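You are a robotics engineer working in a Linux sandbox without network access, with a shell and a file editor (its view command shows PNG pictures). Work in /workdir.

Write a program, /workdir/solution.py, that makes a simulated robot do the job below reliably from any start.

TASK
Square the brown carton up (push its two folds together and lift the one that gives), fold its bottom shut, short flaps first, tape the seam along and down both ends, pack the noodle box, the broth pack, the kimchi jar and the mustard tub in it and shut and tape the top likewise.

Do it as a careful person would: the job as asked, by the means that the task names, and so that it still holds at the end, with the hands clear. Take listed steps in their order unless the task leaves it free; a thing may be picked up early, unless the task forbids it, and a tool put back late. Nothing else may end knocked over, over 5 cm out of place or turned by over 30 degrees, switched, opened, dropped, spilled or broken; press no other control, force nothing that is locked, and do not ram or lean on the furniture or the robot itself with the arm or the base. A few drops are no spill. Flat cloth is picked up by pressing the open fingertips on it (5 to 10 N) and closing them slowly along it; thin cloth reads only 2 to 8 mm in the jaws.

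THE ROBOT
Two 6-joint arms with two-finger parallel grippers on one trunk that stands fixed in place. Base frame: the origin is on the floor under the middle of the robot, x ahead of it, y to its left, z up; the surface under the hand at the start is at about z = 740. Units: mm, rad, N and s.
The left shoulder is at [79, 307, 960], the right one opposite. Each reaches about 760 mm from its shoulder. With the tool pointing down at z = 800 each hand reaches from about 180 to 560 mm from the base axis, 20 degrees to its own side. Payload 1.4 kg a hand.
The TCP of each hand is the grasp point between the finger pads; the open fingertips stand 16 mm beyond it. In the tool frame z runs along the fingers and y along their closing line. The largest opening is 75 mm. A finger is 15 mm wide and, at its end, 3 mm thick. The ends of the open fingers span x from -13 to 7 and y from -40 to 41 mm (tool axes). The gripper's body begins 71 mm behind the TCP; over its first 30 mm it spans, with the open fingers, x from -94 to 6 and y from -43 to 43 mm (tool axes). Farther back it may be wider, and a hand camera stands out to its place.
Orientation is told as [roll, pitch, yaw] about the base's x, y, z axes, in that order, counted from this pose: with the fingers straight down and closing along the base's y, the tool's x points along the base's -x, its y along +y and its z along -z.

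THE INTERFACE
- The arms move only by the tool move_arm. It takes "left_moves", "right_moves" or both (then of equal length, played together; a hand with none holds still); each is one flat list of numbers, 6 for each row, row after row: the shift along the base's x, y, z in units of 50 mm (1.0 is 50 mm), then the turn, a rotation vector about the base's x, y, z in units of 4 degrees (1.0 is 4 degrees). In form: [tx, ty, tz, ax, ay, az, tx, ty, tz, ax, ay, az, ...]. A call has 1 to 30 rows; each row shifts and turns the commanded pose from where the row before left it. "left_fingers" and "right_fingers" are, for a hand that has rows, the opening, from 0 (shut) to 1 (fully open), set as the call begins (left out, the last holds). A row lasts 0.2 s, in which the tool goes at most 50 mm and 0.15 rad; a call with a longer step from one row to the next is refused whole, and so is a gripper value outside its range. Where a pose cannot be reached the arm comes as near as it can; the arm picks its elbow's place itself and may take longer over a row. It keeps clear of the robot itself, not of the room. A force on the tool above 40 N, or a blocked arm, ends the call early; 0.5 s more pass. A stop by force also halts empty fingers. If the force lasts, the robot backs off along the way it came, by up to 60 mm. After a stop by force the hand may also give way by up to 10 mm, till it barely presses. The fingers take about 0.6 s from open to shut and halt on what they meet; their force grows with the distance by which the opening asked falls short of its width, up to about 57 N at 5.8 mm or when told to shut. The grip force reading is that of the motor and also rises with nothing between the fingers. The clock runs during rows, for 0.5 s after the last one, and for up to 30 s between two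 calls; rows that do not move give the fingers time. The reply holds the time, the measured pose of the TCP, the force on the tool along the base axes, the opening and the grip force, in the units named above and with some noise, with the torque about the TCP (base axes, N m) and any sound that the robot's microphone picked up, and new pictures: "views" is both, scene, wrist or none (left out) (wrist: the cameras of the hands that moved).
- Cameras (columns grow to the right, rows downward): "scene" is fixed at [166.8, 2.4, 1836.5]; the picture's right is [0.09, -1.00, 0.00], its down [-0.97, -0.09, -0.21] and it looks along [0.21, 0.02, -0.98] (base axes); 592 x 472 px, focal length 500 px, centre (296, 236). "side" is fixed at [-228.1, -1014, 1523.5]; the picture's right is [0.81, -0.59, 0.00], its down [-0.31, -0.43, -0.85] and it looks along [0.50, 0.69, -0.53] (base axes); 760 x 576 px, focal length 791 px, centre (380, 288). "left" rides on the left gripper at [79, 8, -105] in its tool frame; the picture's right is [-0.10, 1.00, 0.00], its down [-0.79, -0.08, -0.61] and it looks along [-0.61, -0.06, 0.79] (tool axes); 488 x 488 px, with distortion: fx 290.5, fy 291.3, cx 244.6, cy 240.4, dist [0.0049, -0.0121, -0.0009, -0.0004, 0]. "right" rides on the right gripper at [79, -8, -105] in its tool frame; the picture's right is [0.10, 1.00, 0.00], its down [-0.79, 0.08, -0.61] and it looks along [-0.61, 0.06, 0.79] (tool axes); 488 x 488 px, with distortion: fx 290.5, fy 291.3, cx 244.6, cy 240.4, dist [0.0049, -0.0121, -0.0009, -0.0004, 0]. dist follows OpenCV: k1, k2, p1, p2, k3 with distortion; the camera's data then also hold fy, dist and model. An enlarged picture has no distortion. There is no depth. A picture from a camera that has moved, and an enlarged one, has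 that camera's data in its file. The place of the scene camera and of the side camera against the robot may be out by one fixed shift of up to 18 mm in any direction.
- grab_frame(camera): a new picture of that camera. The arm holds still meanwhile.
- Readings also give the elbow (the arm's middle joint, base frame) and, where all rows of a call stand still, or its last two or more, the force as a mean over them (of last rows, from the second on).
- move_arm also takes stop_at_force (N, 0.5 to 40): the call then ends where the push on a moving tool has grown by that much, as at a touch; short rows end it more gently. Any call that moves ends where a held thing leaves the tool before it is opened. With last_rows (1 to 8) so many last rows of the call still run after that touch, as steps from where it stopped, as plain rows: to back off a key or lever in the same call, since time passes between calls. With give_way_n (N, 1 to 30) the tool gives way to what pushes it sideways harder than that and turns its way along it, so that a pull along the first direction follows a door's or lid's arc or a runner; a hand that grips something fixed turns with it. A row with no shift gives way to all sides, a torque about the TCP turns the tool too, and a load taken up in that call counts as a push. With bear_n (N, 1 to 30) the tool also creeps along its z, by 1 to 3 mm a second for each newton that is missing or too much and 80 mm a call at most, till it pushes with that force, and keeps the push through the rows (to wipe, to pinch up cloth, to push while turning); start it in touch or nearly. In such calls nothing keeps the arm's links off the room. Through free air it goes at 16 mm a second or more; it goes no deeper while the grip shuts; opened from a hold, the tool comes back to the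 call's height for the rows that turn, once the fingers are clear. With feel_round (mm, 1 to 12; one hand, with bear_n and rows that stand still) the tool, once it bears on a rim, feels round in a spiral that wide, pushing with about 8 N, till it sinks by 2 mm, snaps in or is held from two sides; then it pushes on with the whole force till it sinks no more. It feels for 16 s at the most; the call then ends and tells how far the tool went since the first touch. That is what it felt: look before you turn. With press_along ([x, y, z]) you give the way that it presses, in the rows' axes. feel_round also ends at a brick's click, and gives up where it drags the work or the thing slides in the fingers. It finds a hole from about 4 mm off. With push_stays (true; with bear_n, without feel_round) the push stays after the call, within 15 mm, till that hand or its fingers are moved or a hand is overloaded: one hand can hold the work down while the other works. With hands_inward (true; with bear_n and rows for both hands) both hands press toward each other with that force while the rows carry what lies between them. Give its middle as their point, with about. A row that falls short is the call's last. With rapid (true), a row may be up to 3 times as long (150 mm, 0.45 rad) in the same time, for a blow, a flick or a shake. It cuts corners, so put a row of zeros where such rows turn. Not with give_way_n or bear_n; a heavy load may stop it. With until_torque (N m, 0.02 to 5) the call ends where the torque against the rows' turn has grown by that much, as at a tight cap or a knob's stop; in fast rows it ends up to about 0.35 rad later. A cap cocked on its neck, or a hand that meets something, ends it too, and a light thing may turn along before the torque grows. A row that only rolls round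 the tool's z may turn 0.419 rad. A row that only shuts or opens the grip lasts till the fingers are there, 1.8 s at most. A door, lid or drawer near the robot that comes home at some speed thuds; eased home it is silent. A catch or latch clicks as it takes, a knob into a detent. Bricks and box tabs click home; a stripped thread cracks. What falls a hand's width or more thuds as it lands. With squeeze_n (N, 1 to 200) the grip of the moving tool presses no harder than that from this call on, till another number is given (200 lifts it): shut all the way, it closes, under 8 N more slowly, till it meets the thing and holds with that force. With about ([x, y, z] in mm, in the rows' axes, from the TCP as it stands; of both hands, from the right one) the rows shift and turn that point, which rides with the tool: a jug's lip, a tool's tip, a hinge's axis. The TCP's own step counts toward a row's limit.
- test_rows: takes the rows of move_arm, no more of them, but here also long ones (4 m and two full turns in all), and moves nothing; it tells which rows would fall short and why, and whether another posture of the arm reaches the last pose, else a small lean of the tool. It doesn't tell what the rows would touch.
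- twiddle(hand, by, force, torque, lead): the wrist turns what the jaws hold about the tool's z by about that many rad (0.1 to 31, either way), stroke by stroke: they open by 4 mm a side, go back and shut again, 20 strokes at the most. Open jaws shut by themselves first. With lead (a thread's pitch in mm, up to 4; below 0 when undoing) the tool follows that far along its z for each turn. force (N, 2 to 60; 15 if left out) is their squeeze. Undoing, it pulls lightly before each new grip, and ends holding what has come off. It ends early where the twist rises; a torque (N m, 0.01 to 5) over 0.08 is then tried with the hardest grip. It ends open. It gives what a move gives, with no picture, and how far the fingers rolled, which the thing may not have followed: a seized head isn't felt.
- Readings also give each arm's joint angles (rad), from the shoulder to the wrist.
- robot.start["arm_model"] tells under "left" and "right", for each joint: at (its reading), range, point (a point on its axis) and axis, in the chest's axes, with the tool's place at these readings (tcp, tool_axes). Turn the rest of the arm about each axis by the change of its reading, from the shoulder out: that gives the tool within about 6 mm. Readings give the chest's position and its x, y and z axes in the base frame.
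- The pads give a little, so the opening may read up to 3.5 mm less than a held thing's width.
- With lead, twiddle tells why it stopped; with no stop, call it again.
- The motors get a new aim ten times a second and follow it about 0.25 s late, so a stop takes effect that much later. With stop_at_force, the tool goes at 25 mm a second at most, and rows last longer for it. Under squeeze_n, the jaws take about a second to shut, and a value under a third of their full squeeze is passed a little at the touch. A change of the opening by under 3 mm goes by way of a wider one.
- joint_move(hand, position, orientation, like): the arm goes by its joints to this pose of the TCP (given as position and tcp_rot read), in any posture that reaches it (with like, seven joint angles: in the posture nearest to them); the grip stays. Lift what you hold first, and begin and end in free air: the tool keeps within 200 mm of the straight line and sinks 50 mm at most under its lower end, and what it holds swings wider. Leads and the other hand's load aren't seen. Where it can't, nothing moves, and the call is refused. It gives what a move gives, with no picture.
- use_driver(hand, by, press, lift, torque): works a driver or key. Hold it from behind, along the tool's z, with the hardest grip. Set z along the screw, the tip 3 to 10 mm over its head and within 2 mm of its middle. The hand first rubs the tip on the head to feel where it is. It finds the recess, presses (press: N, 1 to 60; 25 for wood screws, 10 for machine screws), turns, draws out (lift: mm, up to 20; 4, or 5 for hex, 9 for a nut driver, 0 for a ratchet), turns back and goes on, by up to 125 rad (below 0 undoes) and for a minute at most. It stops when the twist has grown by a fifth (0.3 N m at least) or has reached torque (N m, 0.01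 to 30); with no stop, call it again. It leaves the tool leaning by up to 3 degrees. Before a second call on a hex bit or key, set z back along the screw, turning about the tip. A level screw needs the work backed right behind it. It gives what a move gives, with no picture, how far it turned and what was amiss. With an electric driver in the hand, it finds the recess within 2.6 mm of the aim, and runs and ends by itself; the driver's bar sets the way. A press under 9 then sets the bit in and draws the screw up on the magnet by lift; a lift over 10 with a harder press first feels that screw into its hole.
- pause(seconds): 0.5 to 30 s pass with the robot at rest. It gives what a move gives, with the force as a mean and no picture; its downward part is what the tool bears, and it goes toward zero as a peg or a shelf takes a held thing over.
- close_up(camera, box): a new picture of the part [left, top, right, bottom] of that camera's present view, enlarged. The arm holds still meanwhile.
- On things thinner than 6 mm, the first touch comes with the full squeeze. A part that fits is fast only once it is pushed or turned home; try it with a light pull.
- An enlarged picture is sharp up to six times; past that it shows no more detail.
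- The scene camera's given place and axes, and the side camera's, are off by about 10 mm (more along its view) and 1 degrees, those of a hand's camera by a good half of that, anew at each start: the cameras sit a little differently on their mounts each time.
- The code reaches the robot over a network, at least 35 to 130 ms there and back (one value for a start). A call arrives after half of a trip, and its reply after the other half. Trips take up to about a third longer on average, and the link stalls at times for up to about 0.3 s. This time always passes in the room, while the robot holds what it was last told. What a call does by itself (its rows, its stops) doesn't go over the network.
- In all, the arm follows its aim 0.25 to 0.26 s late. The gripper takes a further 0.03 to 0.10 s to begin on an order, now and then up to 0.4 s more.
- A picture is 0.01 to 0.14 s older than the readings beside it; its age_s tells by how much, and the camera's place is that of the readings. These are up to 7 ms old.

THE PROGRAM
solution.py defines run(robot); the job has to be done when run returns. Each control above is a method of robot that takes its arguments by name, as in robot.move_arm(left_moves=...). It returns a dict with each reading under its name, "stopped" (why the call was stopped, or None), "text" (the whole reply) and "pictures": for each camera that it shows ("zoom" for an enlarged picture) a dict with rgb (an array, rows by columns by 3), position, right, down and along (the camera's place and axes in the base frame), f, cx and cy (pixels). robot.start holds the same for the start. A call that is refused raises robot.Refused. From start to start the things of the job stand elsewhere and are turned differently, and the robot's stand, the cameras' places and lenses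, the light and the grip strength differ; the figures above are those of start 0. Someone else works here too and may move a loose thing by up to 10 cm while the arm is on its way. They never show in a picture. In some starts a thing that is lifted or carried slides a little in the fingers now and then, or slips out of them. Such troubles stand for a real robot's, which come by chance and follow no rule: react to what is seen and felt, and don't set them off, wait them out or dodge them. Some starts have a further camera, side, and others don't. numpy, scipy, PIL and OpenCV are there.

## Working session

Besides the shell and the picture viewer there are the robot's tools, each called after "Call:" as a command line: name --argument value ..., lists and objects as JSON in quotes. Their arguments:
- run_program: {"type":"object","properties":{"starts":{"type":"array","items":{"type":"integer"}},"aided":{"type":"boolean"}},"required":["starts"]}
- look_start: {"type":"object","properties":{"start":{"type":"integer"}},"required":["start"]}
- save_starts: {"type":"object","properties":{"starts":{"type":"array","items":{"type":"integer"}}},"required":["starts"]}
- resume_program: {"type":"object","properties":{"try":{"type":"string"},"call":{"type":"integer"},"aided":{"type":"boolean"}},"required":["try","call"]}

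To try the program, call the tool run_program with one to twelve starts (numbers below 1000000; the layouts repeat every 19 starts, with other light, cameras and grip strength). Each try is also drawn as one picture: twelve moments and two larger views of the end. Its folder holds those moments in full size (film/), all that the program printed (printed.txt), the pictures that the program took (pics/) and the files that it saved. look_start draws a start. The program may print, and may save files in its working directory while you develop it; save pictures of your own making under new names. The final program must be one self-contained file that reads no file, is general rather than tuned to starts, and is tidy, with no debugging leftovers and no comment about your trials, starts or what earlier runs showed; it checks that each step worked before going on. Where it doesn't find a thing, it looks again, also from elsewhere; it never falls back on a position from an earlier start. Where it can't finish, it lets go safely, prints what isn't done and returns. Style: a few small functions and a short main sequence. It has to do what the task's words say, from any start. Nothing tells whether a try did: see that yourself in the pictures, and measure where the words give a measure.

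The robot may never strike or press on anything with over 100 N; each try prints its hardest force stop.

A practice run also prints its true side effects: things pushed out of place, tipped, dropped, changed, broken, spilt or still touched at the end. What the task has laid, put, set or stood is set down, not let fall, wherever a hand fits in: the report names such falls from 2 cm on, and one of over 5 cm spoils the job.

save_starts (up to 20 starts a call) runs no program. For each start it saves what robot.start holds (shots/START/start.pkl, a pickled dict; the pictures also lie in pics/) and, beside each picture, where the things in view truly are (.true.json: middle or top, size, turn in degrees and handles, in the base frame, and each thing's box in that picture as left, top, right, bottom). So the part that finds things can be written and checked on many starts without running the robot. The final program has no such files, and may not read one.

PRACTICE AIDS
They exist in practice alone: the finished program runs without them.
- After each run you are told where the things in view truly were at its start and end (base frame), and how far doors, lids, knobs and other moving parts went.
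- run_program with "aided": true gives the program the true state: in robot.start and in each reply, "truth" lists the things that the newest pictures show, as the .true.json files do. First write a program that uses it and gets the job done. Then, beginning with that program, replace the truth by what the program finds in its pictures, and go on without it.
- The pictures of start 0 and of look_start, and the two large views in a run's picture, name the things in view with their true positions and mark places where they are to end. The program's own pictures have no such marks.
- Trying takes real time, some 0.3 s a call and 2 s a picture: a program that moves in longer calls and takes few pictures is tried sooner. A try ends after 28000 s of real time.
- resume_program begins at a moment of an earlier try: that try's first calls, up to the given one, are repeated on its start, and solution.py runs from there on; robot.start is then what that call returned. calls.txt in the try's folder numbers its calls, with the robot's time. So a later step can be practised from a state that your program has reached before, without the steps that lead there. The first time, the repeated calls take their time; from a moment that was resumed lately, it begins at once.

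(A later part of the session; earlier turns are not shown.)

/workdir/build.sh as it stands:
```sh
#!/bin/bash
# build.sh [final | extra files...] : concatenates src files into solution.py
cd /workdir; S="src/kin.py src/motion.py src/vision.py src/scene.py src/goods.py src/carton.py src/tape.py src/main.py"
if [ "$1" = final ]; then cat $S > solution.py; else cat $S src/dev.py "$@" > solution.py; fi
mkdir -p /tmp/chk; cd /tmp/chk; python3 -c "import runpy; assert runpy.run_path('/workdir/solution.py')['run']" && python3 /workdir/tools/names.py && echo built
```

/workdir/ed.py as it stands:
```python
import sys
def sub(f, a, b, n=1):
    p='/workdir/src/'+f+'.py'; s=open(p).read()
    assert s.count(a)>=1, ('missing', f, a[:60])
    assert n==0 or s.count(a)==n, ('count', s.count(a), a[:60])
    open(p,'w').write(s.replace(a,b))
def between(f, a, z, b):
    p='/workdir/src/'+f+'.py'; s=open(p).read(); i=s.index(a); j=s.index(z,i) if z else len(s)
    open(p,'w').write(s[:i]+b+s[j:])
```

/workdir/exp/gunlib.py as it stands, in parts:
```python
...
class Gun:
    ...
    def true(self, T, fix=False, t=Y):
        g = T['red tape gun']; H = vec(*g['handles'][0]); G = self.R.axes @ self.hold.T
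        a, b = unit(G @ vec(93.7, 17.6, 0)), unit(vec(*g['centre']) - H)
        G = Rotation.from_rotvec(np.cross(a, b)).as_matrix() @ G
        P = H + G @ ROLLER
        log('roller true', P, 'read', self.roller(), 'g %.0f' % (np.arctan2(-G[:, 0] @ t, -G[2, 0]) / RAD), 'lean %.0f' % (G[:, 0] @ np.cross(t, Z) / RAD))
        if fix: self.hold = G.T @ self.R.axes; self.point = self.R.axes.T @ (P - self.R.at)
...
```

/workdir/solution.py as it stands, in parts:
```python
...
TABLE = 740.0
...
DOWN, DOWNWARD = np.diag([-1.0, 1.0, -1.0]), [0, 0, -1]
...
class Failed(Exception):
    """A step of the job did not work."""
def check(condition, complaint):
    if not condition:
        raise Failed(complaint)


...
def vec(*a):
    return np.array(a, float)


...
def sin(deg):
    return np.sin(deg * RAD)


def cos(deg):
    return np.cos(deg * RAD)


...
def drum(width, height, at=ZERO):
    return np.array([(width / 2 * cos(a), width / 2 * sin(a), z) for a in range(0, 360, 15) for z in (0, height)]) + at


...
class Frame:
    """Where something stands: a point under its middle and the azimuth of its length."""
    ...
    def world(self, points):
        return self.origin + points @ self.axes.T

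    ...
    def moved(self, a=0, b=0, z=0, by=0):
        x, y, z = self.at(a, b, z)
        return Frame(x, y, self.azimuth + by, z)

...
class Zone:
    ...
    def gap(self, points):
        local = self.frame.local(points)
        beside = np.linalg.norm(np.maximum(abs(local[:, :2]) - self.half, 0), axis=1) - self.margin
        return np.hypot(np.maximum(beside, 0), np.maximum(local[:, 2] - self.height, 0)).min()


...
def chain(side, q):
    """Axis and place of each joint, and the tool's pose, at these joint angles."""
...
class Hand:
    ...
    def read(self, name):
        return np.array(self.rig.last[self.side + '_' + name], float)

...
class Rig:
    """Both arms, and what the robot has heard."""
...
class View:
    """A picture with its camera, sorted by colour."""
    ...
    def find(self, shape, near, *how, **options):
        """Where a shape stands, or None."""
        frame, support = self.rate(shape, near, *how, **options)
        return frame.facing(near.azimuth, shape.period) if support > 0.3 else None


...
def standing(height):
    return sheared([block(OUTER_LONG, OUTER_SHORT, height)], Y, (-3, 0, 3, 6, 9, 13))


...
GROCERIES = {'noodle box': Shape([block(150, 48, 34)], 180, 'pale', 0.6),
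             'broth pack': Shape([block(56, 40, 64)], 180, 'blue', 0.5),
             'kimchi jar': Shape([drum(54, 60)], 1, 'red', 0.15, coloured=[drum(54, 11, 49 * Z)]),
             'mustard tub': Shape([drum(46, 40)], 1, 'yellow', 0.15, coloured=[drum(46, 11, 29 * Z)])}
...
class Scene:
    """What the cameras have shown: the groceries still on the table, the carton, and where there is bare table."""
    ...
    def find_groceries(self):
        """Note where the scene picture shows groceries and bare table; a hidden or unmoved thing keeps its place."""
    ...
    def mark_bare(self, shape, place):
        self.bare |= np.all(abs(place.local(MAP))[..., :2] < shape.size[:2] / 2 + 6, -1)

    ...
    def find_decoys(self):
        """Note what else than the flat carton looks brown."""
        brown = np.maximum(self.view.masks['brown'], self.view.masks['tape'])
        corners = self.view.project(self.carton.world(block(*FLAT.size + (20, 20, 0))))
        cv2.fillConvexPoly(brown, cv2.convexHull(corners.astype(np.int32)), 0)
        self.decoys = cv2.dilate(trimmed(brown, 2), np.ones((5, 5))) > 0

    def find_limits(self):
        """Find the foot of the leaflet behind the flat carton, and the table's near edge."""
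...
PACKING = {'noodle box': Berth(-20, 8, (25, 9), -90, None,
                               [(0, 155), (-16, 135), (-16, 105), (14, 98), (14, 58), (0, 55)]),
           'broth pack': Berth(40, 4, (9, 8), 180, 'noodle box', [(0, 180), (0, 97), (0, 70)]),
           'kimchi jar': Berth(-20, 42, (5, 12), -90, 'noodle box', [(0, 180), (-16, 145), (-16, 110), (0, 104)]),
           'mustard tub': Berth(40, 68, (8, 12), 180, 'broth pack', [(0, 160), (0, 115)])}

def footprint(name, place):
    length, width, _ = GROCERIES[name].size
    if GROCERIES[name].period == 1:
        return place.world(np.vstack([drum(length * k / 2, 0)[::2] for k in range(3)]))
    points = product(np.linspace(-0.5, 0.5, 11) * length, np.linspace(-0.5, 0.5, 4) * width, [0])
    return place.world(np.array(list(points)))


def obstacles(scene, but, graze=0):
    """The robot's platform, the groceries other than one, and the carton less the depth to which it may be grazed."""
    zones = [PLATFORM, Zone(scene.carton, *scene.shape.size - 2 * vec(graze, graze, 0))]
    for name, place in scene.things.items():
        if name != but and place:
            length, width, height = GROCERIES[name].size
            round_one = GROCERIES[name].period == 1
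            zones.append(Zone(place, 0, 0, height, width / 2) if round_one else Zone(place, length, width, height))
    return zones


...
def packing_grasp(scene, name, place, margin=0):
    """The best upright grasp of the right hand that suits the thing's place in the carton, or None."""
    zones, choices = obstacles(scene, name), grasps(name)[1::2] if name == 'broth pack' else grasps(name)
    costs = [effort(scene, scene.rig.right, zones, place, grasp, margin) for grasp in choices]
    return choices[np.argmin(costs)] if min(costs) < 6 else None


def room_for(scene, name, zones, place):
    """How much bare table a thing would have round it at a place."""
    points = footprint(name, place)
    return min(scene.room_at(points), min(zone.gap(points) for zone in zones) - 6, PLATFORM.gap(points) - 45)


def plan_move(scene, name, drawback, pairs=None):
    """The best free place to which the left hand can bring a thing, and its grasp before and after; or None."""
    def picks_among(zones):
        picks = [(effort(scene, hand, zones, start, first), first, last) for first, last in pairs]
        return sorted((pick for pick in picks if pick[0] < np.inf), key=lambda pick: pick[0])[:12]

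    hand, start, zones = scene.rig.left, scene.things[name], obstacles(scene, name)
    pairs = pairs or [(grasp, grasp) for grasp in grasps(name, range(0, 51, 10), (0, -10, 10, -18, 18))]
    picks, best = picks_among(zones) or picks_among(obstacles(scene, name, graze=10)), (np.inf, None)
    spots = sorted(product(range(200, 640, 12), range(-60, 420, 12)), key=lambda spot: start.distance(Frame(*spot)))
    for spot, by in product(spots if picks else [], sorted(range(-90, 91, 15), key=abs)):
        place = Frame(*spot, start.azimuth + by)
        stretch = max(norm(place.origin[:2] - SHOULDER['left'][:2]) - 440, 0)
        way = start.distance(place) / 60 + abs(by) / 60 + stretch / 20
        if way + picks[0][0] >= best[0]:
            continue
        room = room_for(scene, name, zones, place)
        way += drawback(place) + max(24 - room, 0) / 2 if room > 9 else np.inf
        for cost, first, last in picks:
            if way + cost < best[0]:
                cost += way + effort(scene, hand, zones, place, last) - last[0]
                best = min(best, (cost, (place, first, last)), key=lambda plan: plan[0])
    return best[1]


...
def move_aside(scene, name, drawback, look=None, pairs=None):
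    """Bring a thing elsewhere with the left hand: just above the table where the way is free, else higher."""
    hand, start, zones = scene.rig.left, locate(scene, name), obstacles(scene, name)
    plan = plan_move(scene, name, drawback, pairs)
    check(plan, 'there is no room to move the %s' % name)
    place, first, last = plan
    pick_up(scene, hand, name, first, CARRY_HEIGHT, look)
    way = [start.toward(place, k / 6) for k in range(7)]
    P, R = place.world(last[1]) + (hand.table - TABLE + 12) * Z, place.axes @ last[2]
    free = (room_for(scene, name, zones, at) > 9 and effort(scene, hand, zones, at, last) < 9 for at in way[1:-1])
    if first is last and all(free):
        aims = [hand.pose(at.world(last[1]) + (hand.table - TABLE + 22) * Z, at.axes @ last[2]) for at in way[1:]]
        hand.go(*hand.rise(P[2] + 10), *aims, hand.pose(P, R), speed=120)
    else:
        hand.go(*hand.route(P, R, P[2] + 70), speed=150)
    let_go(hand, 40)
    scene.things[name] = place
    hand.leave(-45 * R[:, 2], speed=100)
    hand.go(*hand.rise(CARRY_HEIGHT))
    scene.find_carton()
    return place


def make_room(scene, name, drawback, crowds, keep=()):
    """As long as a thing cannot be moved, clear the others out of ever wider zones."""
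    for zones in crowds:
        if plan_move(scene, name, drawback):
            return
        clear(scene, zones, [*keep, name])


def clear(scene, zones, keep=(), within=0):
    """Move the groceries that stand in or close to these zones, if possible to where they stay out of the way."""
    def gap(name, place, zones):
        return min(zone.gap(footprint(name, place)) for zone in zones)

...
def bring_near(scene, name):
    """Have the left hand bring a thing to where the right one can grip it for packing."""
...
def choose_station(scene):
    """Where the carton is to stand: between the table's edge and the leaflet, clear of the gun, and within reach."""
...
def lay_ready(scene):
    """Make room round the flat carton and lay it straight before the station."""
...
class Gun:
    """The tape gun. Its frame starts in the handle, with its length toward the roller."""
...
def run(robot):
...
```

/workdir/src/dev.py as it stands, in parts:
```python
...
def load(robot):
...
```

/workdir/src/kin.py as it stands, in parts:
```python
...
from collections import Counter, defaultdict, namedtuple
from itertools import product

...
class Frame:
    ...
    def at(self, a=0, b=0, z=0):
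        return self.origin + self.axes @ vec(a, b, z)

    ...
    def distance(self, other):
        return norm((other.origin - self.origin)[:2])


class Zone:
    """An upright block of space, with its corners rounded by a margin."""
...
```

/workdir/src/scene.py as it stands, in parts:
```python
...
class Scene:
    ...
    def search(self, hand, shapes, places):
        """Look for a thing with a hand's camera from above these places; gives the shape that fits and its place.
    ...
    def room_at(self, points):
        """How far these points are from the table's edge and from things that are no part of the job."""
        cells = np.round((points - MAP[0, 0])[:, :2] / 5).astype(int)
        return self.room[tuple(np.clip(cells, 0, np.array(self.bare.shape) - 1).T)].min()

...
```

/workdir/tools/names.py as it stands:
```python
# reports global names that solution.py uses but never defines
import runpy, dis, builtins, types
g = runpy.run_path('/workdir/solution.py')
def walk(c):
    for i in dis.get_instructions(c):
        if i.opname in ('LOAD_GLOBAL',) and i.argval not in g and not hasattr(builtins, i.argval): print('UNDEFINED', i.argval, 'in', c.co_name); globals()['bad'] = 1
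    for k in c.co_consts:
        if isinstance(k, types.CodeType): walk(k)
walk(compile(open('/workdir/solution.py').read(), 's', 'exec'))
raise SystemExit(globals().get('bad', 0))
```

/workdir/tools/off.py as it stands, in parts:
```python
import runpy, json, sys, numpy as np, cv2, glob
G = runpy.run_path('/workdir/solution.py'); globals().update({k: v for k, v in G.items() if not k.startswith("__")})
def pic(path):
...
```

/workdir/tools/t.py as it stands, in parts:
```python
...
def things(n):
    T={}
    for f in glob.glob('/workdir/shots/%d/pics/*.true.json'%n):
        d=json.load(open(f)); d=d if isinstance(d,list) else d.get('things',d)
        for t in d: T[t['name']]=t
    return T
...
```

View /workdir/view/a.png

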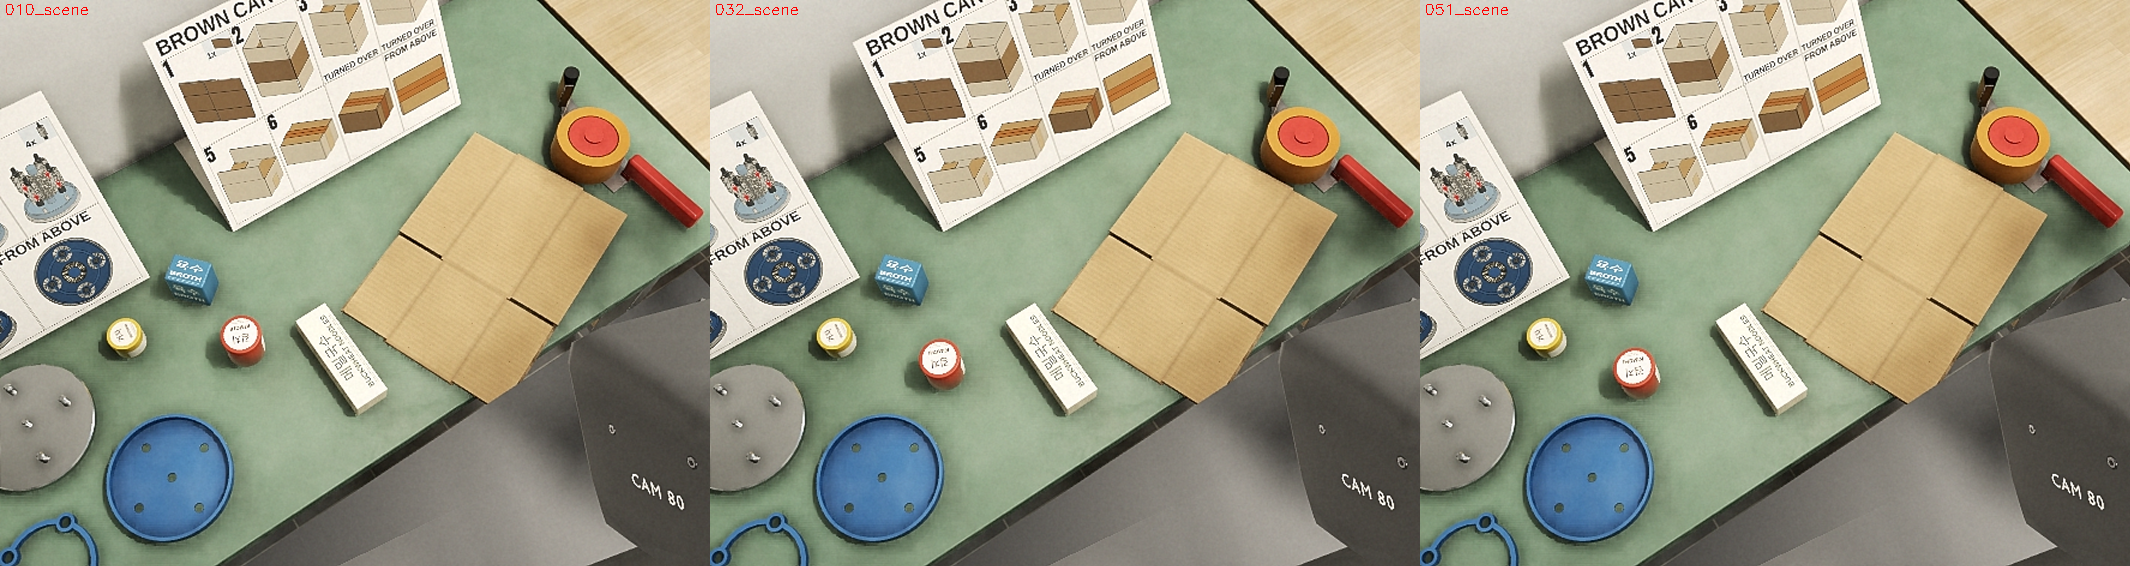

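```bash
cd /workdir; cat tools/plan.py; cat tools/dry.py | head -120; sed -n 120,146p src/kin.py
```

```text
# offline planning test: the groceries are teleported with noise
exec(open('/workdir/tools/boxset.py').read())
import time
class Robot:
    Refused = KeyError
    def __init__(s):
        s.start = {'t': 0}
        for side, sg in (('left', 1), ('right', -1)):
            p, R = chain(side, vec(sg * 1.1, -0.25, 1.65, 1.35, 0, 0))[1]
            s.start[side + '_position'] = p; s.start[side + '_tcp_rot'] = Rotation.from_matrix(R @ DOWN.T).as_euler('xyz')
if os.environ.get("OLD"):
    OPEN_HAND = np.vstack([filled(block(102, 86, 23, vec(-47, 0, -85)), block(34, 50, 34, vec(80, 0, -139)), block(70, 70, 100, vec(-44, 0, -230))), *OPEN_FINGERS, block(101, 124, 10, vec(-45, 0, -62))])
rng = np.random.default_rng(int(sys.argv[1]) if len(sys.argv) > 1 else 0)
OUT = []
def move_aside(scene, name, drawback):
    t = time.time(); plan = plan_move(scene, name, drawback); check(plan, 'no room for ' + name); place, grasp, _ = plan
    OUT.append('%s>%d,%d(%.0f%s)' % (name[:3], *place.origin[:2], grasp[0], ' %.0fs' % (time.time() - t) if time.time() - t > 3 else ''))
    scene.things[name] = Frame(*place.origin[:2] + rng.normal(0, 4, 2), place.azimuth + rng.normal(0, 2))
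    scene.mark_bare(GROCERIES[name], scene.things[name]); scene.room = 5 * distance_transform_edt(scene.bare); return place
def drag(scene, goal): scene.carton = goal; OUT.append('drag')
def persist(scene, step, *a): step(scene, *a)
Scene.find_carton = lambda s, *a: s.carton
runs = {}
for run in sorted(glob.glob('/workdir/runs/06[5-9]_*') + glob.glob('/workdir/runs/07*_*') + glob.glob('/workdir/runs/081_*')):
    L = open(run + '/log.txt').read() if os.path.exists(run + '/log.txt') else ''
    if 'survey  ->' in L and 'resumed' not in L: runs[int(run.split('start')[1]) % 19] = run, L
for k, (run, L) in sorted(runs.items()):
    if len(sys.argv) > 2 and str(k) not in sys.argv[2:]: continue
    sc = Scene(Rig(Robot())); sc.view = view_of(run, 3); OUT.clear()
    f = sc.view.find(FLAT, sc.carton, 300); sc.carton = Frame(*f.origin[:2], f.azimuth)
    sc.find_limits(); sc.find_decoys(); sc.mark_bare(FLAT, sc.carton); sc.find_groceries()
    m = re.search(r"wrist red tape F\((.*?),(.*?),.*?\|(.*?)\)", L)
    sc.gun = Gun.__new__(Gun); sc.gun.home = Frame(*map(float, m.groups())); choose_station(sc)
    for n in sc.things:
        if sc.things[n] is None:
            m = re.search(r"wrist %s F\((.*?),(.*?),.*?\|(.*?)\)" % n[:8], L); sc.things[n] = Frame(*map(float, m.groups())); sc.mark_bare(GROCERIES[n], sc.things[n])
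    try:
        lay_ready(sc); OUT.append('|')
        sc.carton = sc.station.moved(*rng.normal(0, 8, 2)); sc.shape = standing(190)[1]
        for name in PACKING:
            for _ in range(4):
                if not packing_grasp(sc, name, sc.things[name]): bring_near(sc, name)
            check(packing_grasp(sc, name, sc.things[name]), 'cannot grip ' + name); sc.things.pop(name); OUT.append(';')
    except Failed as e: OUT.append('FAILED ' + str(e))
    print(k, run[-11:], show(sc.station), ' '.join(OUT), flush=True)
# dry run: how far pose() has to leave the wanted orientation, over stations
exec(open('/workdir/tools/off.py').read())
import traceback, collections
ROWS = set(); WORST = collections.OrderedDict()
class Robot:
    Refused = KeyError
    def __init__(s):
        s.pose = {side: chain(side, vec(sg * 1.1, -0.25, 1.65, 1.35, 0, 0))[1] for side, sg in (('left', 1), ('right', -1))}
        s.start = s.reply()
    def reply(s):
        d = {'text': 'heard: rip rip snap', 'stopped': None, 't': 0}
        for side, (p, R) in s.pose.items():
            d[side + '_position'] = p; d[side + '_tcp_rot'] = Rotation.from_matrix(R @ DOWN.T).as_euler('xyz'); d[side + '_grip_width'] = 22
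        return d
    def move_arm(s, **k):
        if 'hands_inward' in k: ROWS.add(len(k['left_moves']) // 6)
        for side in s.pose:
            p, R = s.pose[side]
            for r in np.reshape(k.get(side + '_moves', []), (-1, 6)):
                p, R = p + 50 * r[:3], cv2.Rodrigues(r[3:] * 4 * RAD)[0] @ R
            s.pose[side] = p, R
        return s.reply()
    def pause(s, **k): return s.reply()
_pose = Hand.pose
def pose(self, P, R, push=ZERO, point=TIP):
    out = _pose(self, P, R, push, point)
    st = [f for f in traceback.extract_stack() if f.filename == 'sol']
    if st[-1].name in ('sync',): return out
    q = posture(self.side, P, R, point); hinges, (p, Q) = chain(self.side, q)
    forces = [(P, push), (p + Q @ self.centre, self.weight * Z)]
    bend = vec(*[sum(axis @ np.cross(at - place, f) for at, f in forces) for axis, place in hinges]) / STIFFNESS
    q0 = joints(self.side, P - R @ point, R) + bend
    p, Q = chain(self.side, posture(self.side, P, R, point, bend))[1]
    a, e = norm(rotvec(Q @ R.T)) / RAD, norm(p + Q @ point - P)
    key = next(f for f in st[::-1] if f.name in TOPS); key = '%s:%d %s' % (key.name, key.lineno - FIRST[key.name], self.side[0])
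    j = int(np.argmin(np.minimum(q0 - LIMITS[:, 0], LIMITS[:, 1] - q0)))
    if a > WORST.get(key, (LIM,))[0]: WORST[key] = (a, e, j + 1)
    return out
Hand.pose = pose
LIM = 4
TOPS = 'bend_long_flaps stow stick stand_up fold_short_flaps fold_long_flaps swivel lay_down take put_down hold_both_flaps change_hold line_up up_first_end onto_top along_top down_last_end cut withdraw tape square_up pry drag pack'.split()
FIRST = {}
for i, l in enumerate(_src.split('\n')):
    m = re.match(r'\s*def (\w+)', l)
    if m: FIRST[m[1]] = i + 1
def check(c, m): pass
def _listen(s): s.rips = 9; s.attached = True; return False
Strip.listen = _listen
def clear(*a, **k): pass
Hand.bear = lambda s, P, R, push, point=TIP, tries=6: (s.go(s.pose(P, R, push, point)), P + 12 * unit(push))[1]
def find_carton(self, likely=None, *o):
    self.rig.park(); self.state = likely or self.state; return self.carton
Scene.find_carton = find_carton; Scene.is_shut = lambda s: True
def trial(x, y, err=0, steps='stand short long tape lay stand2 short2 long2 tape2'):
    WORST.clear()
    sc = Scene(Rig(Robot())); sc.station = Frame(x, y, 90); sc.carton = sc.station
    gun = sc.gun = Gun.__new__(Gun); gun.scene, gun.hand = sc, sc.rig.right
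    gun.home = Frame(x - 30, y - 340); gun.place = gun.ready_place()
    def seize(grip):
        gun.grip = grip; gun.hand.go(gun.lying(gun.place, grip, 0)); gun.hand.weight, gun.hand.centre = 3.8, grip[1].T @ (gun.WEIGHT_AT - grip[0])
    gun.seize = seize; gun.sight = lambda *a: 0; gun.strip = None
    def turn_(scene, h, az, f, leeway=0):
        swivel(scene, h, scene.station.moved(by=az + err - 90), f)
    globals()['turn_to'] = turn_
    todo = dict(stand=lambda: stand_up(sc, UPTURNED), short=lambda: fold_short_flaps(sc, UPTURNED), long=lambda: fold_long_flaps(sc, UPTURNED), tape=lambda: tape(sc, UPTURNED, 6),
                lay=lambda: lay_down(sc), stand2=lambda: stand_up(sc, UPRIGHT), short2=lambda: fold_short_flaps(sc, UPRIGHT), long2=lambda: fold_long_flaps(sc, UPRIGHT), tape2=lambda: tape(sc, UPRIGHT, 9))
    out = []
    for s in steps.split():
        WORST.clear(); todo[s]()
        if WORST: out.append('  %-7s ' % s + '; '.join('%s %.0f°%s J%d' % (k, a, ' %.0fmm' % e if e > 2 else '', j) for k, (a, e, j) in WORST.items()))
    print((x, y, err), round(azimuth_of(SHOULDER['left'] - sc.station.origin) + 19)); print('\n'.join(out))
if __name__ == '__main__':
    for x, y in ((370, -190), (400, -170), (430, -147), (400, -100)):
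        for e in (-4, 4): trial(x, y, e)
    print(sorted(ROWS))
    def toward(self, other, share):
        return self.moved(*share * self.local(other.origin), by=share * (other.azimuth - self.azimuth))

    def distance(self, other):
        return norm((other.origin - self.origin)[:2])


class Zone:
    """An upright block of space, with its corners rounded by a margin."""

    def __init__(self, frame, length, width, height=500, margin=0):
        self.frame, self.half, self.height, self.margin = frame, vec(length, width) / 2, height, margin

    def gap(self, points):
        local = self.frame.local(points)
        beside = np.linalg.norm(np.maximum(abs(local[:, :2]) - self.half, 0), axis=1) - self.margin
        return np.hypot(np.maximum(beside, 0), np.maximum(local[:, 2] - self.height, 0)).min()


# ---------------------------------------------------------------- the arms

SHOULDER = {'left': vec(60, 300, 960), 'right': vec(60, -300, 960)}
LINKS = [(Z, 20 * X), (Y, 264 * Z), (Y, 252.2 * Z), (Y, 73.9 * Z), (X, ZERO), (Z, vec(44, 0, 166.3))]
LIMITS = np.array([[-2.5, 2.5], [-1.536, 2.06], [0.38, 2.814], [-1.296, 1.776], [-1.536, 1.536], [-2.06, 2.06]])
STIFFNESS = vec(400, 400, 400, 13, 10.5, 10) * 1000
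TCP, TIP = ZERO, vec(-3, 0, 16)
OPENING = 75.0
```

```bash
cd /workdir; cat > tools/plan2.py <<'E'
# offline planning test on unaided runs: plan2.py RUN START SEEDS ; groceries are teleported with noise
import sys, json, glob, os, re, time
import numpy as np, cv2
_src = open(os.environ.get('SOL', '/workdir/solution.py')).read(); exec(compile(_src, 'sol', 'exec'))
def pic(path):
    d = json.load(open(path[:-4] + '.json')); d = {k: (np.array(v) if isinstance(v, list) else v) for k, v in d.items()}
    d['rgb'] = cv2.imread(path)[..., ::-1].copy(); return d
def sh(f): return f and 'F(%.0f,%.0f|%.0f)' % (*f.origin[:2], f.azimuth)
class Robot:
    Refused = KeyError
    def __init__(s):
        s.start = {'t': 0}
        for side, sg in (('left', 1), ('right', -1)):
            p, R = chain(side, vec(sg * 1.1, -0.25, 1.65, 1.35, 0, 0))[1]
            s.start[side + '_position'] = p; s.start[side + '_tcp_rot'] = Rotation.from_matrix(R @ DOWN.T).as_euler('xyz')
OUT = []
def move_aside(scene, name, drawback):
    t = time.time(); plan = plan_move(scene, name, drawback); check(plan, 'no room for ' + name); place, grasp, _ = plan
    OUT.append('%s>%d,%d,%d(%.0f%s)' % (name[:3], *place.origin[:2], place.azimuth, grasp[0], ' %.0fs' % (time.time() - t) if time.time() - t > 3 else ''))
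    scene.things[name] = Frame(*place.origin[:2] + rng.normal(0, 4, 2), place.azimuth + rng.normal(0, 2))
    scene.mark_bare(GROCERIES[name], scene.things[name]); scene.room = 5 * distance_transform_edt(scene.bare); return place
def drag(scene, goal): scene.carton = goal; OUT.append('drag')
def persist(scene, step, *a): step(scene, *a)
Scene.find_carton = lambda s, *a: s.carton
def truth(layout):
    T = json.load(open(glob.glob('/workdir/shots/%d/pics/*scene.true.json' % layout)[0]))
    return T
def setup(run, seed):
    global rng
    rng = np.random.default_rng(seed); start = int(run.split('start')[1]); T = TRUE[start % 19]
    p = pic(sorted(glob.glob('/workdir/runs/%s/pics/*scene.png' % run))[3])
    sc = Scene(Rig(Robot())); v = View(p); f = v.find(FLAT, sc.carton, 300, 40); sc.shift = (TABLE - f.origin[2]) * Z
    f = View(p, sc.shift).find(FLAT, sc.carton, 300)
    sc.shift = sc.shift + (T['flat'] - f.origin) * (1, 1, 0) + np.r_[rng.normal(0, 5, 2), 0] * (seed > 0)
    sc.view = View(p, sc.shift); f = sc.view.find(FLAT, sc.carton, 300); sc.carton = Frame(*f.origin[:2], f.azimuth)
    sc.find_limits(); sc.find_decoys(); sc.mark_bare(FLAT, sc.carton); sc.find_groceries()
    sc.gun = Gun.__new__(Gun); sc.gun.home = Frame(*T['gun'][:2] + rng.normal(0, 6, 2) * (seed > 0), T['gun'][2]); choose_station(sc)
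    for n in sc.things:
        if sc.things[n] is None:
            sc.things[n] = Frame(*T[n]); sc.mark_bare(GROCERIES[n], sc.things[n])
    sc.room = 5 * distance_transform_edt(sc.bare)
    return sc
def play(sc):
    OUT.clear()
    try:
        lay_ready(sc); OUT.append('|')
        sc.carton = sc.station.moved(*rng.normal(0, 8, 2)); sc.shape = standing(190)[1]
        for name in PACKING:
            for _ in range(4):
                if not packing_grasp(sc, name, sc.things[name]): bring_near(sc, name)
            check(packing_grasp(sc, name, sc.things[name]), 'cannot grip ' + name); sc.things.pop(name); OUT.append(';')
    except Failed as e: OUT.append('FAILED ' + str(e))
    return ' '.join(OUT)
E
ls shots/3 shots/3/pics; python3 -c "
import json
T=json.load(open('/workdir/shots/3/pics/000_scene.true.json'))
print(type(T)); print(json.dumps(T)[:1800])"; nproc
```

```text
shots/3:
pics
start.pkl

shots/3/pics:
000_left.json
000_left.png
000_left.true.json
000_right.json
000_right.png
000_right.true.json
000_scene.json
000_scene.png
000_scene.true.json
000_side.json
000_side.png
000_side.true.json
<class 'dict'>
{"time_s": 0.0, "things": [{"name": "brown carton", "centre": [322.0, -197.0, 742.0], "size": [220.0, 111.0, 4.0], "yaw": -68.0, "tilt": 0, "foot_top_z": [740.0, 743.0], "box": [286, 235, 368, 329]}, {"name": "noodle box", "centre": [338.0, -7.0, 757.0], "size": [150.0, 48.0, 34.0], "yaw": 1.0, "tilt": 0, "foot_top_z": [740.0, 774.0], "box": [215, 299, 305, 378]}, {"name": "brown carton inside", "top": [276.0, -215.0, 818.0], "size": [208.0, 138.0], "yaw": -68.0}, {"name": "broth pack", "centre": [545.0, 107.0, 772.0], "size": [56.0, 40.0, 64.0], "yaw": -138.0, "tilt": 0, "foot_top_z": [740.0, 804.0], "box": [98, 298, 141, 334]}, {"name": "kimchi jar",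 "centre": [426.0, 92.0, 770.0], "size": [54.0, 54.0, 60.0], "yaw": 67.0, "tilt": 0, "foot_top_z": [740.0, 800.0], "box": [160, 331, 198, 372]}, {"name": "mustard tub", "centre": [522.0, 223.0, 760.0], "size": [46.0, 46.0, 40.0], "yaw": -3.0, "tilt": 0, "foot_top_z": [740.0, 780.0], "box": [64, 365, 99, 398]}, {"name": "tie ring", "centre": [308.0, 435.0, 746.0], "size": [131.0, 130.0, 12.0], "yaw": -45.0, "tilt": 0, "foot_top_z": [740.0, 752.0]}, {"name": "brown carton left wall", "centre": [309.0, -164.0, 748.0], "moves": "turns", "axis": [-0.93, -0.38, 0.0], "pivot": [337.0, -234.0, 749.0], "now": 2.0, "shut_open": [90.0, 0.0], "box": [289, 235, 367, 328]}, {"name": "brown carton left top flap", "centre": [392.0, -130.0, 748.0], "handles": [[420.0, -119.0, 748.0]], "moves": "turns", "axis": [-0.38, 0.93, -0.03], "pivot": [357.0, -145.0, 748.0], "now": 0.0, "shut_open": [90.0, 0.0], "box": [247, 226, 310, 311]}, {"name": "brown carton front top flap", "centre": [409.0, -162.0, 742.0], "handles": [[437.0, -150.0, 742.0]], "moves": "turns", "axis": [0.38, -0.93, 0.0], "pivot": [374.0, -176.0, 742.0], "now": 0.0, "shut_open
2
```

```bash
cd /workdir; cat >> tools/plan2.py <<'E'
TRUE = {}
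for k in range(19):
    things = {}
    for f in glob.glob('/workdir/shots/%d/pics/*.true.json' % k):
        things.update({t['name']: t for t in json.load(open(f))['things']})
    c, g = things['brown carton'], things['red tape gun']
    TRUE[k] = {n: (*things[n]['centre'][:2], things[n]['yaw']) for n in GROCERIES}
    TRUE[k]['flat'] = Frame(*c['centre'][:2], c['yaw']).at(75)
    TRUE[k]['gun'] = vec(*g['handles'][0][:2], g['yaw'])
if __name__ == '__main__':
    for seed in range(int(sys.argv[2])):
        sc = setup(sys.argv[1], seed)
        print(seed, sh(sc.carton), sh(sc.station), sh(sc.gun.home), play(sc), flush=True)
E
time python3 tools/plan2.py 089_start136 8
```

```text
Traceback (most recent call last):
  File "/workdir/tools/plan2.py", line 59, in <module>
    c, g = things['brown carton'], things['red tape gun']
           ~~~~~~^^^^^^^^^^^^^^^^
KeyError: 'brown carton'

real	0m0.522s
user	0m0.576s
sys	0m0.061s
```

```bash
cd /workdir; ls shots; for k in $(seq 0 18); do echo -n "$k: "; ls shots/$k/pics/*.true.json 2>/dev/null | wc -l; done; python3 - <<'E'
import json,glob
for k in range(19):
    things={}
    for f in glob.glob('/workdir/shots/%d/pics/*.true.json'%k):
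        things.update({t['name']:t for t in json.load(open(f))['things']})
    print(k,[n for n in ('brown carton','red tape gun','noodle box','broth pack','kimchi jar','mustard tub') if n not in things])
print(things['red tape gun'])
E
```

```text
0
1
10
11
12
13
14
15
16
17
18
2
200
201
202
203
204
205
206
207
208
209
210
211
212
213
214
215
216
217
218
219
3
4
5
6
7
8
9
0: 4
1: 4
2: 4
3: 4
4: 4
5: 4
6: 4
7: 4
8: 4
9: 4
10: 4
11: 4
12: 4
13: 4
14: 4
15: 4
16: 4
17: 4
18: 4
0 ['brown carton', 'red tape gun']
1 ['brown carton', 'red tape gun']
2 ['red tape gun']
3 ['red tape gun']
4 ['brown carton', 'red tape gun']
5 ['red tape gun']
6 ['red tape gun']
7 ['brown carton', 'red tape gun']
8 ['red tape gun']
9 ['red tape gun']
10 ['red tape gun']
11 ['red tape gun']
12 ['red tape gun']
13 ['red tape gun']
14 ['red tape gun']
15 ['red tape gun']
16 ['red tape gun']
17 []
18 ['red tape gun']Traceback (most recent call last):
  File "<stdin>", line 7, in <module>
KeyError: 'red tape gun'
```

```bash
cd /workdir; python3 - <<'E'
s=open('tools/plan2.py').read()
s=s.replace("""    c, g = things['brown carton'], things['red tape gun']
""","")
s=s.replace("""    TRUE[k]['flat'] = Frame(*c['centre'][:2], c['yaw']).at(75)
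    TRUE[k]['gun'] = vec(*g['handles'][0][:2], g['yaw'])
""","""for run in sorted(glob.glob('/workdir/runs/07*_*') + glob.glob('/workdir/runs/08[0-7]_*')):
    L = open(run + '/log.txt').read() if os.path.exists(run + '/log.txt') else ''
    m = re.search(r"wrist red tape F\\((.*?),(.*?),.*?\\|(.*?)\\)", L)
    if 'survey  ->' in L and 'resumed' not in L and m: TRUE[int(run.split('start')[1]) % 19]['gun'] = vec(*map(float, m.groups()))
""")
s=s.replace("""    f = View(p, sc.shift).find(FLAT, sc.carton, 300)
    sc.shift = sc.shift + (T['flat'] - f.origin) * (1, 1, 0) +""","""    v = View(p, sc.shift); fs = [(v.find(GROCERIES[n], Frame(*T[n]), 60), T[n]) for n in GROCERIES]
    sc.shift = sc.shift + np.r_[np.median([t[:2] - f.origin[:2] for f, t in fs if f], 0), 0] +""")
s=s.replace("*scene.png' % run))[3])","*scene.png' % run))[3])")
open('tools/plan2.py','w').write(s)
E
time python3 tools/plan2.py 089_start136 8
```

```text
0 F(355,-265|113) F(400,-170|90) F(292,-556|8) kim>404,120,0(0) kim>416,156,2(0) noo>296,120,1(0) drag | ; bro>404,60,30(0) ; kim>380,120,0(0) ; mus>404,96,0(0 5s) ;
1 F(356,-261|112) F(400,-170|90) F(294,-564|8) noo>308,132,-13(0) drag | ; bro>344,120,40(0) ; kim>404,96,0(0) ; mus>392,108,0(0 5s) ;
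2 F(356,-268|113) F(400,-170|90) F(290,-571|8) noo>308,132,-13(0) drag | ; bro>332,108,45(0) ; kim>404,84,0(0) ; mus>404,96,0(0 5s) ;
3 F(365,-278|113) F(400,-170|90) F(295,-559|8) kim>428,120,0(0) noo>296,120,1(0) drag | ; bro>368,48,45(2) ; kim>404,96,-4(0) ; mus>428,84,0(0 5s) ;
4 F(351,-266|113) F(400,-170|90) F(302,-552|8) kim>404,120,0(0) kim>416,156,-1(0) noo>296,120,1(0) drag | ; bro>368,72,45(0) ; kim>380,120,-1(0) ; mus>392,108,0(0 5s) ;
5 F(351,-272|113) F(400,-170|90) F(291,-553|8) bro>428,180,45(0) kim>368,120,0(0) kim>260,144,2(0 11s) FAILED no room for noodle box
6 F(360,-256|113) F(400,-170|90) F(277,-557|8) kim>416,120,0(0) noo>296,120,1(0) drag | ; bro>344,72,45(0) ; kim>392,108,0(0) kim>368,84,4(0) ; mus>392,108,0(0 5s) ;
7 F(355,-264|113) F(400,-170|90) F(290,-561|8) kim>404,120,0(0) kim>416,156,0(0) noo>296,120,1(0) drag | ; bro>380,72,45(0) ; kim>380,120,-1(0) ; mus>392,108,0(0 5s) ;
real	3m39.752s
user	3m36.754s
sys	0m0.177s
```

```bash
cd /workdir; python3 - <<'E'
exec(open('/workdir/ed.py').read())
sub('goods', '''def obstacles(scene, but, graze=0):
    """The robot's platform, the groceries other than one, and the carton less the depth to which it may be grazed."""''',
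'''def obstacles(scene, *but, graze=0):
    """The robot's platform, the groceries but some, and the carton less the depth to which it may be grazed."""''')
sub('goods', "        if name != but and place:", "        if name not in but and place:")
sub('goods', '''def plan_move(scene, name, drawback, pairs=None):
    """The best free place to which the left hand can bring a thing, and its grasp before and after; or None."""''',
'''def plan_move(scene, name, drawback, pairs=None, least=9, without=()):
    """The best place with a least room to which the left hand can bring a thing, and its grasp before and after;
    or None. It may be planned as if some other things were gone."""''')
sub('goods', '''    hand, start, zones = scene.rig.left, scene.things[name], obstacles(scene, name)
    pairs = pairs or''', '''    hand, start, zones = scene.rig.left, scene.things[name], obstacles(scene, name, *without)
    pairs = pairs or''')
sub('goods', "picks_among(obstacles(scene, name, graze=10)), (np.inf, None)", "picks_among(obstacles(scene, name, *without, graze=10)), (np.inf, None)")
sub('goods', '''    spots = sorted(product(range(200, 640, 12), range(-60, 420, 12)), key=lambda spot: start.distance(Frame(*spot)))
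''', '''    spots = [spot for spot in product(range(200, 640, 12), range(-60, 420, 12)) if scene.room_at([(*spot, 0)]) > 20]
    spots.sort(key=lambda spot: start.distance(Frame(*spot)))
''')
sub('goods', "if room > 9 else np.inf\n        for cost", "if room > least else np.inf\n        for cost")
sub('goods', "    plan = plan_move(scene, name, drawback, pairs)\n", "    plan = plan_move(scene, name, drawback, pairs) or plan_move(scene, name, drawback, pairs, least=2)\n")
sub('goods', '''    """As long as a thing cannot be moved, clear the others out of ever wider zones."""
    for zones in crowds:
        if plan_move(scene, name, drawback):
            return
        clear(scene, zones, [*keep, name])
''', '''    """As long as a thing cannot be moved, clear the others from where it could go and out of ever wider zones."""
    others = [other for other in scene.things if other not in (name, *keep)]
    for zones in crowds:
        if plan_move(scene, name, drawback):
            return
        plans = (plan_move(scene, name, drawback, without=gone) for gone in (*zip(others), others))
        goals = (Zone(plan[0], *GROCERIES[name].size[:2], margin=28) for plan in plans if plan)
        clear(scene, [*zones, *islice(goals, 1)], [*keep, name])
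''')
E
grep -n "itertools" src/*.py; sed -i 's/from itertools import product/from itertools import islice, product/' src/kin.py; ./build.sh final
sed -i 's/plan = plan_move(scene, name, drawback); check/plan = plan_move(scene, name, drawback) or (OUT.append("TIGHT") or plan_move(scene, name, drawback, least=2)); check/' tools/plan2.py
python3 - <<'E'
s=open('/workdir/tools/plan2.py').read()
s=s.replace("for seed in range(int(sys.argv[2])):","for seed in map(int, sys.argv[2:]):")
open('/workdir/tools/plan2.py','w').write(s)
E
(time python3 tools/plan2.py 089_start136 5 0 3) & (time python3 tools/plan2.py 089_start136 4 6 7); wait
```

```text
src/kin.py:7:from itertools import product
built
5 F(351,-272|113) F(400,-170|90) F(291,-553|8) bro>428,180,45(0) kim>368,120,0(0) bro>272,120,29(0) noo>464,156,-43(0) drag | noo>320,24,-1(0) ; ; ; mus>404,96,0(0) ;
4 F(351,-266|113) F(400,-170|90) F(302,-552|8) kim>404,120,0(0) bro>308,120,90(0) noo>476,156,-43(0) drag | noo>320,24,2(5) ; ; kim>380,108,-1(0) ; mus>392,108,0(0) ;
6 F(360,-256|113) F(400,-170|90) F(277,-557|8) kim>416,120,0(0) noo>296,120,1(0) drag | ; bro>344,72,45(0) ; kim>392,108,0(0) kim>368,84,4(0) ; mus>392,108,0(0) ;
0 F(355,-265|113) F(400,-170|90) F(292,-556|8) kim>404,120,0(0) kim>380,120,2(0) bro>284,132,75(0) noo>464,156,-28(0) drag | noo>320,36,-14(0) ; ; ; mus>404,96,0(0 3s) ;
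3 F(365,-278|113) F(400,-170|90) F(295,-559|8) kim>428,120,0(0) noo>296,120,1(0) drag | ; bro>368,48,45(2) ; kim>404,96,-4(0) ; mus>428,84,0(0) ;
7 F(355,-264|113) F(400,-170|90) F(290,-561|8) kim>404,120,0(0) bro>284,132,60(0) noo>488,144,-43(0) drag | noo>320,24,2(0) ; ; kim>404,96,0(0) ; mus>392,108,0(0) ;
real	0m56.423s
user	0m54.946s
sys	0m0.070s

real	0m56.828s
user	0m56.434s
sys	0m0.080s
```

```bash
cd /workdir; cp solution.py /tmp/solA.py; python3 - <<'E'
exec(open('/workdir/ed.py').read())
sub('goods', '''    others = [other for other in scene.things if other not in (name, *keep)]
    for zones in crowds:
        if plan_move(scene, name, drawback):
            return
        plans = (plan_move(scene, name, drawback, without=gone) for gone in (*zip(others), others))
        goals = (Zone(plan[0], *GROCERIES[name].size[:2], margin=28) for plan in plans if plan)
        clear(scene, [*zones, *islice(goals, 1)], [*keep, name])
''', '''    for zones in crowds:
        if plan_move(scene, name, drawback):
            return
        plan = plan_move(scene, name, drawback, without=set(scene.things) - set(keep))
        goal = [Zone(plan[0], *GROCERIES[name].size[:2], margin=28)] if plan else []
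        clear(scene, zones + goal, [*keep, name])
''')
E
sed -i 's/from itertools import islice, product/from itertools import product/' src/kin.py; ./build.sh final
(time python3 tools/plan2.py 089_start136 5 0 3) & (time python3 tools/plan2.py 089_start136 4 6 7); wait
python3 - <<'E'
import cProfile,pstats,sys
sys.argv=['x']; __name__='no'
exec(open('/workdir/tools/plan2.py').read())
sc=setup('089_start136',3)
cProfile.runctx('print(play(sc))',globals(),globals(),'/tmp/prof')
pstats.Stats('/tmp/prof').sort_stats('cumtime').print_stats(18)
E
```

```text
built
5 F(351,-272|113) F(400,-170|90) F(291,-553|8) bro>428,180,45(0) kim>368,120,0(0) bro>488,144,-30(0) kim>440,204,2(0 9s) noo>332,120,1(0) drag | ; bro>356,60,-32(0) ; kim>380,120,0(0) ; mus>404,96,0(0 3s) ;
4 F(351,-266|113) F(400,-170|90) F(302,-552|8) kim>404,120,0(0) kim>476,156,-1(0 11s) noo>332,120,1(0) drag | noo>320,108,2(0) ; bro>392,84,45(2) ; kim>404,96,-1(0) ; mus>392,108,0(0 3s) ;
6 F(360,-256|113) F(400,-170|90) F(277,-557|8) kim>416,120,0(0) noo>296,120,1(0) drag | ; bro>344,72,45(0) ; kim>392,108,0(0) kim>368,84,4(0) ; mus>392,108,0(0 3s) ;
0 F(355,-265|113) F(400,-170|90) F(292,-556|8) kim>404,120,0(0) kim>488,156,2(0 10s) noo>344,120,1(0) drag | noo>320,120,-2(0) ; bro>404,72,45(2) ; kim>404,96,0(0) ; mus>404,96,0(0 3s) ;
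3 F(365,-278|113) F(400,-170|90) F(295,-559|8) kim>428,120,0(0) noo>296,120,1(0) drag | ; bro>368,48,45(2) ; kim>404,96,-4(0) ; mus>428,84,0(0) ;
7 F(355,-264|113) F(400,-170|90) F(290,-561|8) kim>404,120,0(0) kim>488,156,-15(0 10s) noo>344,120,1(0) drag | noo>344,96,2(0) ; bro>392,84,45(2) ; kim>404,96,-16(0) ; mus>392,108,0(0) ;
kim>428,120,0(0) noo>296,120,1(0) drag | ; bro>368,48,45(2) ; kim>404,96,-4(0) ; mus>428,84,0(0 4s) ;
Thu Dec 24 16:14:18 2026    /tmp/prof

         15536254 function calls in 18.744 seconds

   Ordered by: cumulative time
   List reduced from 149 to 18 due to restriction <18>

   ncalls  tottime  percall  cumtime  percall filename:lineno(function)
        1    0.000    0.000   18.744   18.744 {built-in method builtins.exec}
        1    0.000    0.000   18.743   18.743 <string>:1(<module>)
        1    0.000    0.000   18.743   18.743 <string>:43(play)
       10    0.333    0.033   18.681    1.868 sol:945(plan_move)
        3    0.000    0.000   11.954    3.985 sol:1106(bring_near)
        5    0.001    0.000    9.516    1.903 sol:1068(make_room)
        5    0.001    0.000    9.185    1.837 <string>:17(move_aside)
    28126    0.068    0.000    7.318    0.000 sol:939(room_for)
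        1    0.000    0.000    6.764    6.764 sol:1227(lay_ready)
        2    0.000    0.000    6.763    3.382 sol:1078(clear)
     5952    0.015    0.000    5.647    0.001 sol:1108(drawback)
     4800    0.030    0.000    5.628    0.001 sol:932(packing_grasp)
    42254    0.335    0.000    5.400    0.000 sol:883(footprint)
   121941    0.058    0.000    4.887    0.000 {built-in method builtins.min}
   322077    0.698    0.000    4.047    0.000 sol:62(turn)
    30498    1.135    0.000    3.963    0.000 sol:86(drum)
    56290    0.142    0.000    3.709    0.000 sol:921(effort)
   167721    1.644    0.000    3.674    0.000 sol:133(gap)


real	1m39.193s
user	1m36.831s
sys	0m0.088s

real	1m40.438s
user	1m37.140s
sys	0m0.069s
```

```bash
cd /workdir; grep -n "footprint" src/*.py; python3 - <<'E'
exec(open('/workdir/ed.py').read())
sub('goods', '''def footprint(name, place):
    length, width, _ = GROCERIES[name].size
    if GROCERIES[name].period == 1:
        return place.world(np.vstack([drum(length * k / 2, 0)[::2] for k in range(3)]))
    points = product(np.linspace(-0.5, 0.5, 11) * length, np.linspace(-0.5, 0.5, 4) * width, [0])
    return place.world(np.array(list(points)))
''', '''def footprint(shape):
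    length, width, _ = shape.size
    if shape.period == 1:
        return np.vstack([drum(length * k / 2, 0)[::2] for k in range(3)])
    return np.array(list(product(np.linspace(-0.5, 0.5, 11) * length, np.linspace(-0.5, 0.5, 4) * width, [0])))


FOOTPRINTS = {name: footprint(shape) for name, shape in GROCERIES.items()}
''')
sub('goods', "    points = footprint(name, place)\n", "    points = place.world(FOOTPRINTS[name])\n")
sub('goods', "zone.gap(footprint(name, place))", "zone.gap(place.world(FOOTPRINTS[name]))")
s=open('/workdir/tools/plan2.py').read()
s=s.replace("def move_aside(scene, name, drawback):\n","""def jog(scene, name):
    if scene.jogs and rng.random() < 0.35:
        for _ in range(30):
            at = scene.things[name]; a = rng.uniform(0, 360); r = rng.uniform(40, 100)
            new = Frame(*at.origin[:2] + r * vec(cos(a), sin(a)), at.azimuth + rng.uniform(-15, 15))
            if room_for(scene, name, obstacles(scene, name), new) > 2:
                scene.things[name] = new; scene.jogs -= 1; OUT.append('JOG %s %d,%d' % (name[:3], *new.origin[:2])); raise Failed('jog')
def move_aside(scene, name, drawback):
    jog(scene, name)
""")
s=s.replace("def persist(scene, step, *a): step(scene, *a)","""def persist(scene, step, *a):
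    for k in range(3):
        try: return step(scene, *a)
        except Failed as e:
            if str(e) != 'jog': OUT.append('[%s]' % e)
            if str(e) != 'jog' and k: raise
""")
s=s.replace("lay_ready(sc); OUT","persist(sc, lay_ready); OUT")
s=s.replace("""            for _ in range(4):
                if not packing_grasp(sc, name, sc.things[name]): bring_near(sc, name)
""","""            def fetch_(sc):
                for _ in range(4):
                    if not packing_grasp(sc, name, sc.things[name]): bring_near(sc, name)
            persist(sc, fetch_)
""")
s=s.replace("    return sc\n","    sc.jogs = int(seed >= 100)\n    return sc\n")
s=s.replace("if __name__ == '__main__':","""if __name__ == '__main__' and sys.argv[1] == 'all':
    for seed in range(int(sys.argv[2]), 1000, 2):
        for st in range(114, 133):
            run = os.path.basename(glob.glob('/workdir/runs/08[89]_start%d' % st)[0]); t = time.time()
            sc = setup(run, seed * 19 + st); print(st % 19, run, seed * 19 + st, play(sc), '%.0fs' % (time.time() - t), flush=True)
elif __name__ == '__main__':""")
open('/workdir/tools/plan2.py','w').write(s)
E
./build.sh final; cp solution.py /tmp/solB.py
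export OMP_NUM_THREADS=1 OPENBLAS_NUM_THREADS=1
SOL=/tmp/solB.py timeout 420 python3 tools/plan2.py all 0 > /tmp/mc0.txt 2>&1 &
SOL=/tmp/solB.py timeout 420 python3 tools/plan2.py all 1 > /tmp/mc1.txt 2>&1 ; wait; cat /tmp/mc0.txt /tmp/mc1.txt | wc -l; cat /tmp/mc0.txt /tmp/mc1.txt | grep "FAILED\|TIGHT\|\[\|Error"
```

```text
src/goods.py:30:def footprint(name, place):
src/goods.py:88:    points = footprint(name, place)
src/goods.py:228:        return min(zone.gap(footprint(name, place)) for zone in zones)
built
40
10 088_start124 124 noo>428,120,0(0) kim>500,228,0(0) drag | noo>428,72,-27(0) ; JOG bro 707,95 TIGHT [no room for broth pack] FAILED no room for broth pack 12s
9 088_start123 142 mus>284,120,-30(3) JOG kim 439,45 TIGHT [no room for kimchi jar] [no room for kimchi jar] TIGHT [no room for broth pack] TIGHT [no room for broth pack] [no room for broth pack] FAILED no room for broth pack 37s
```

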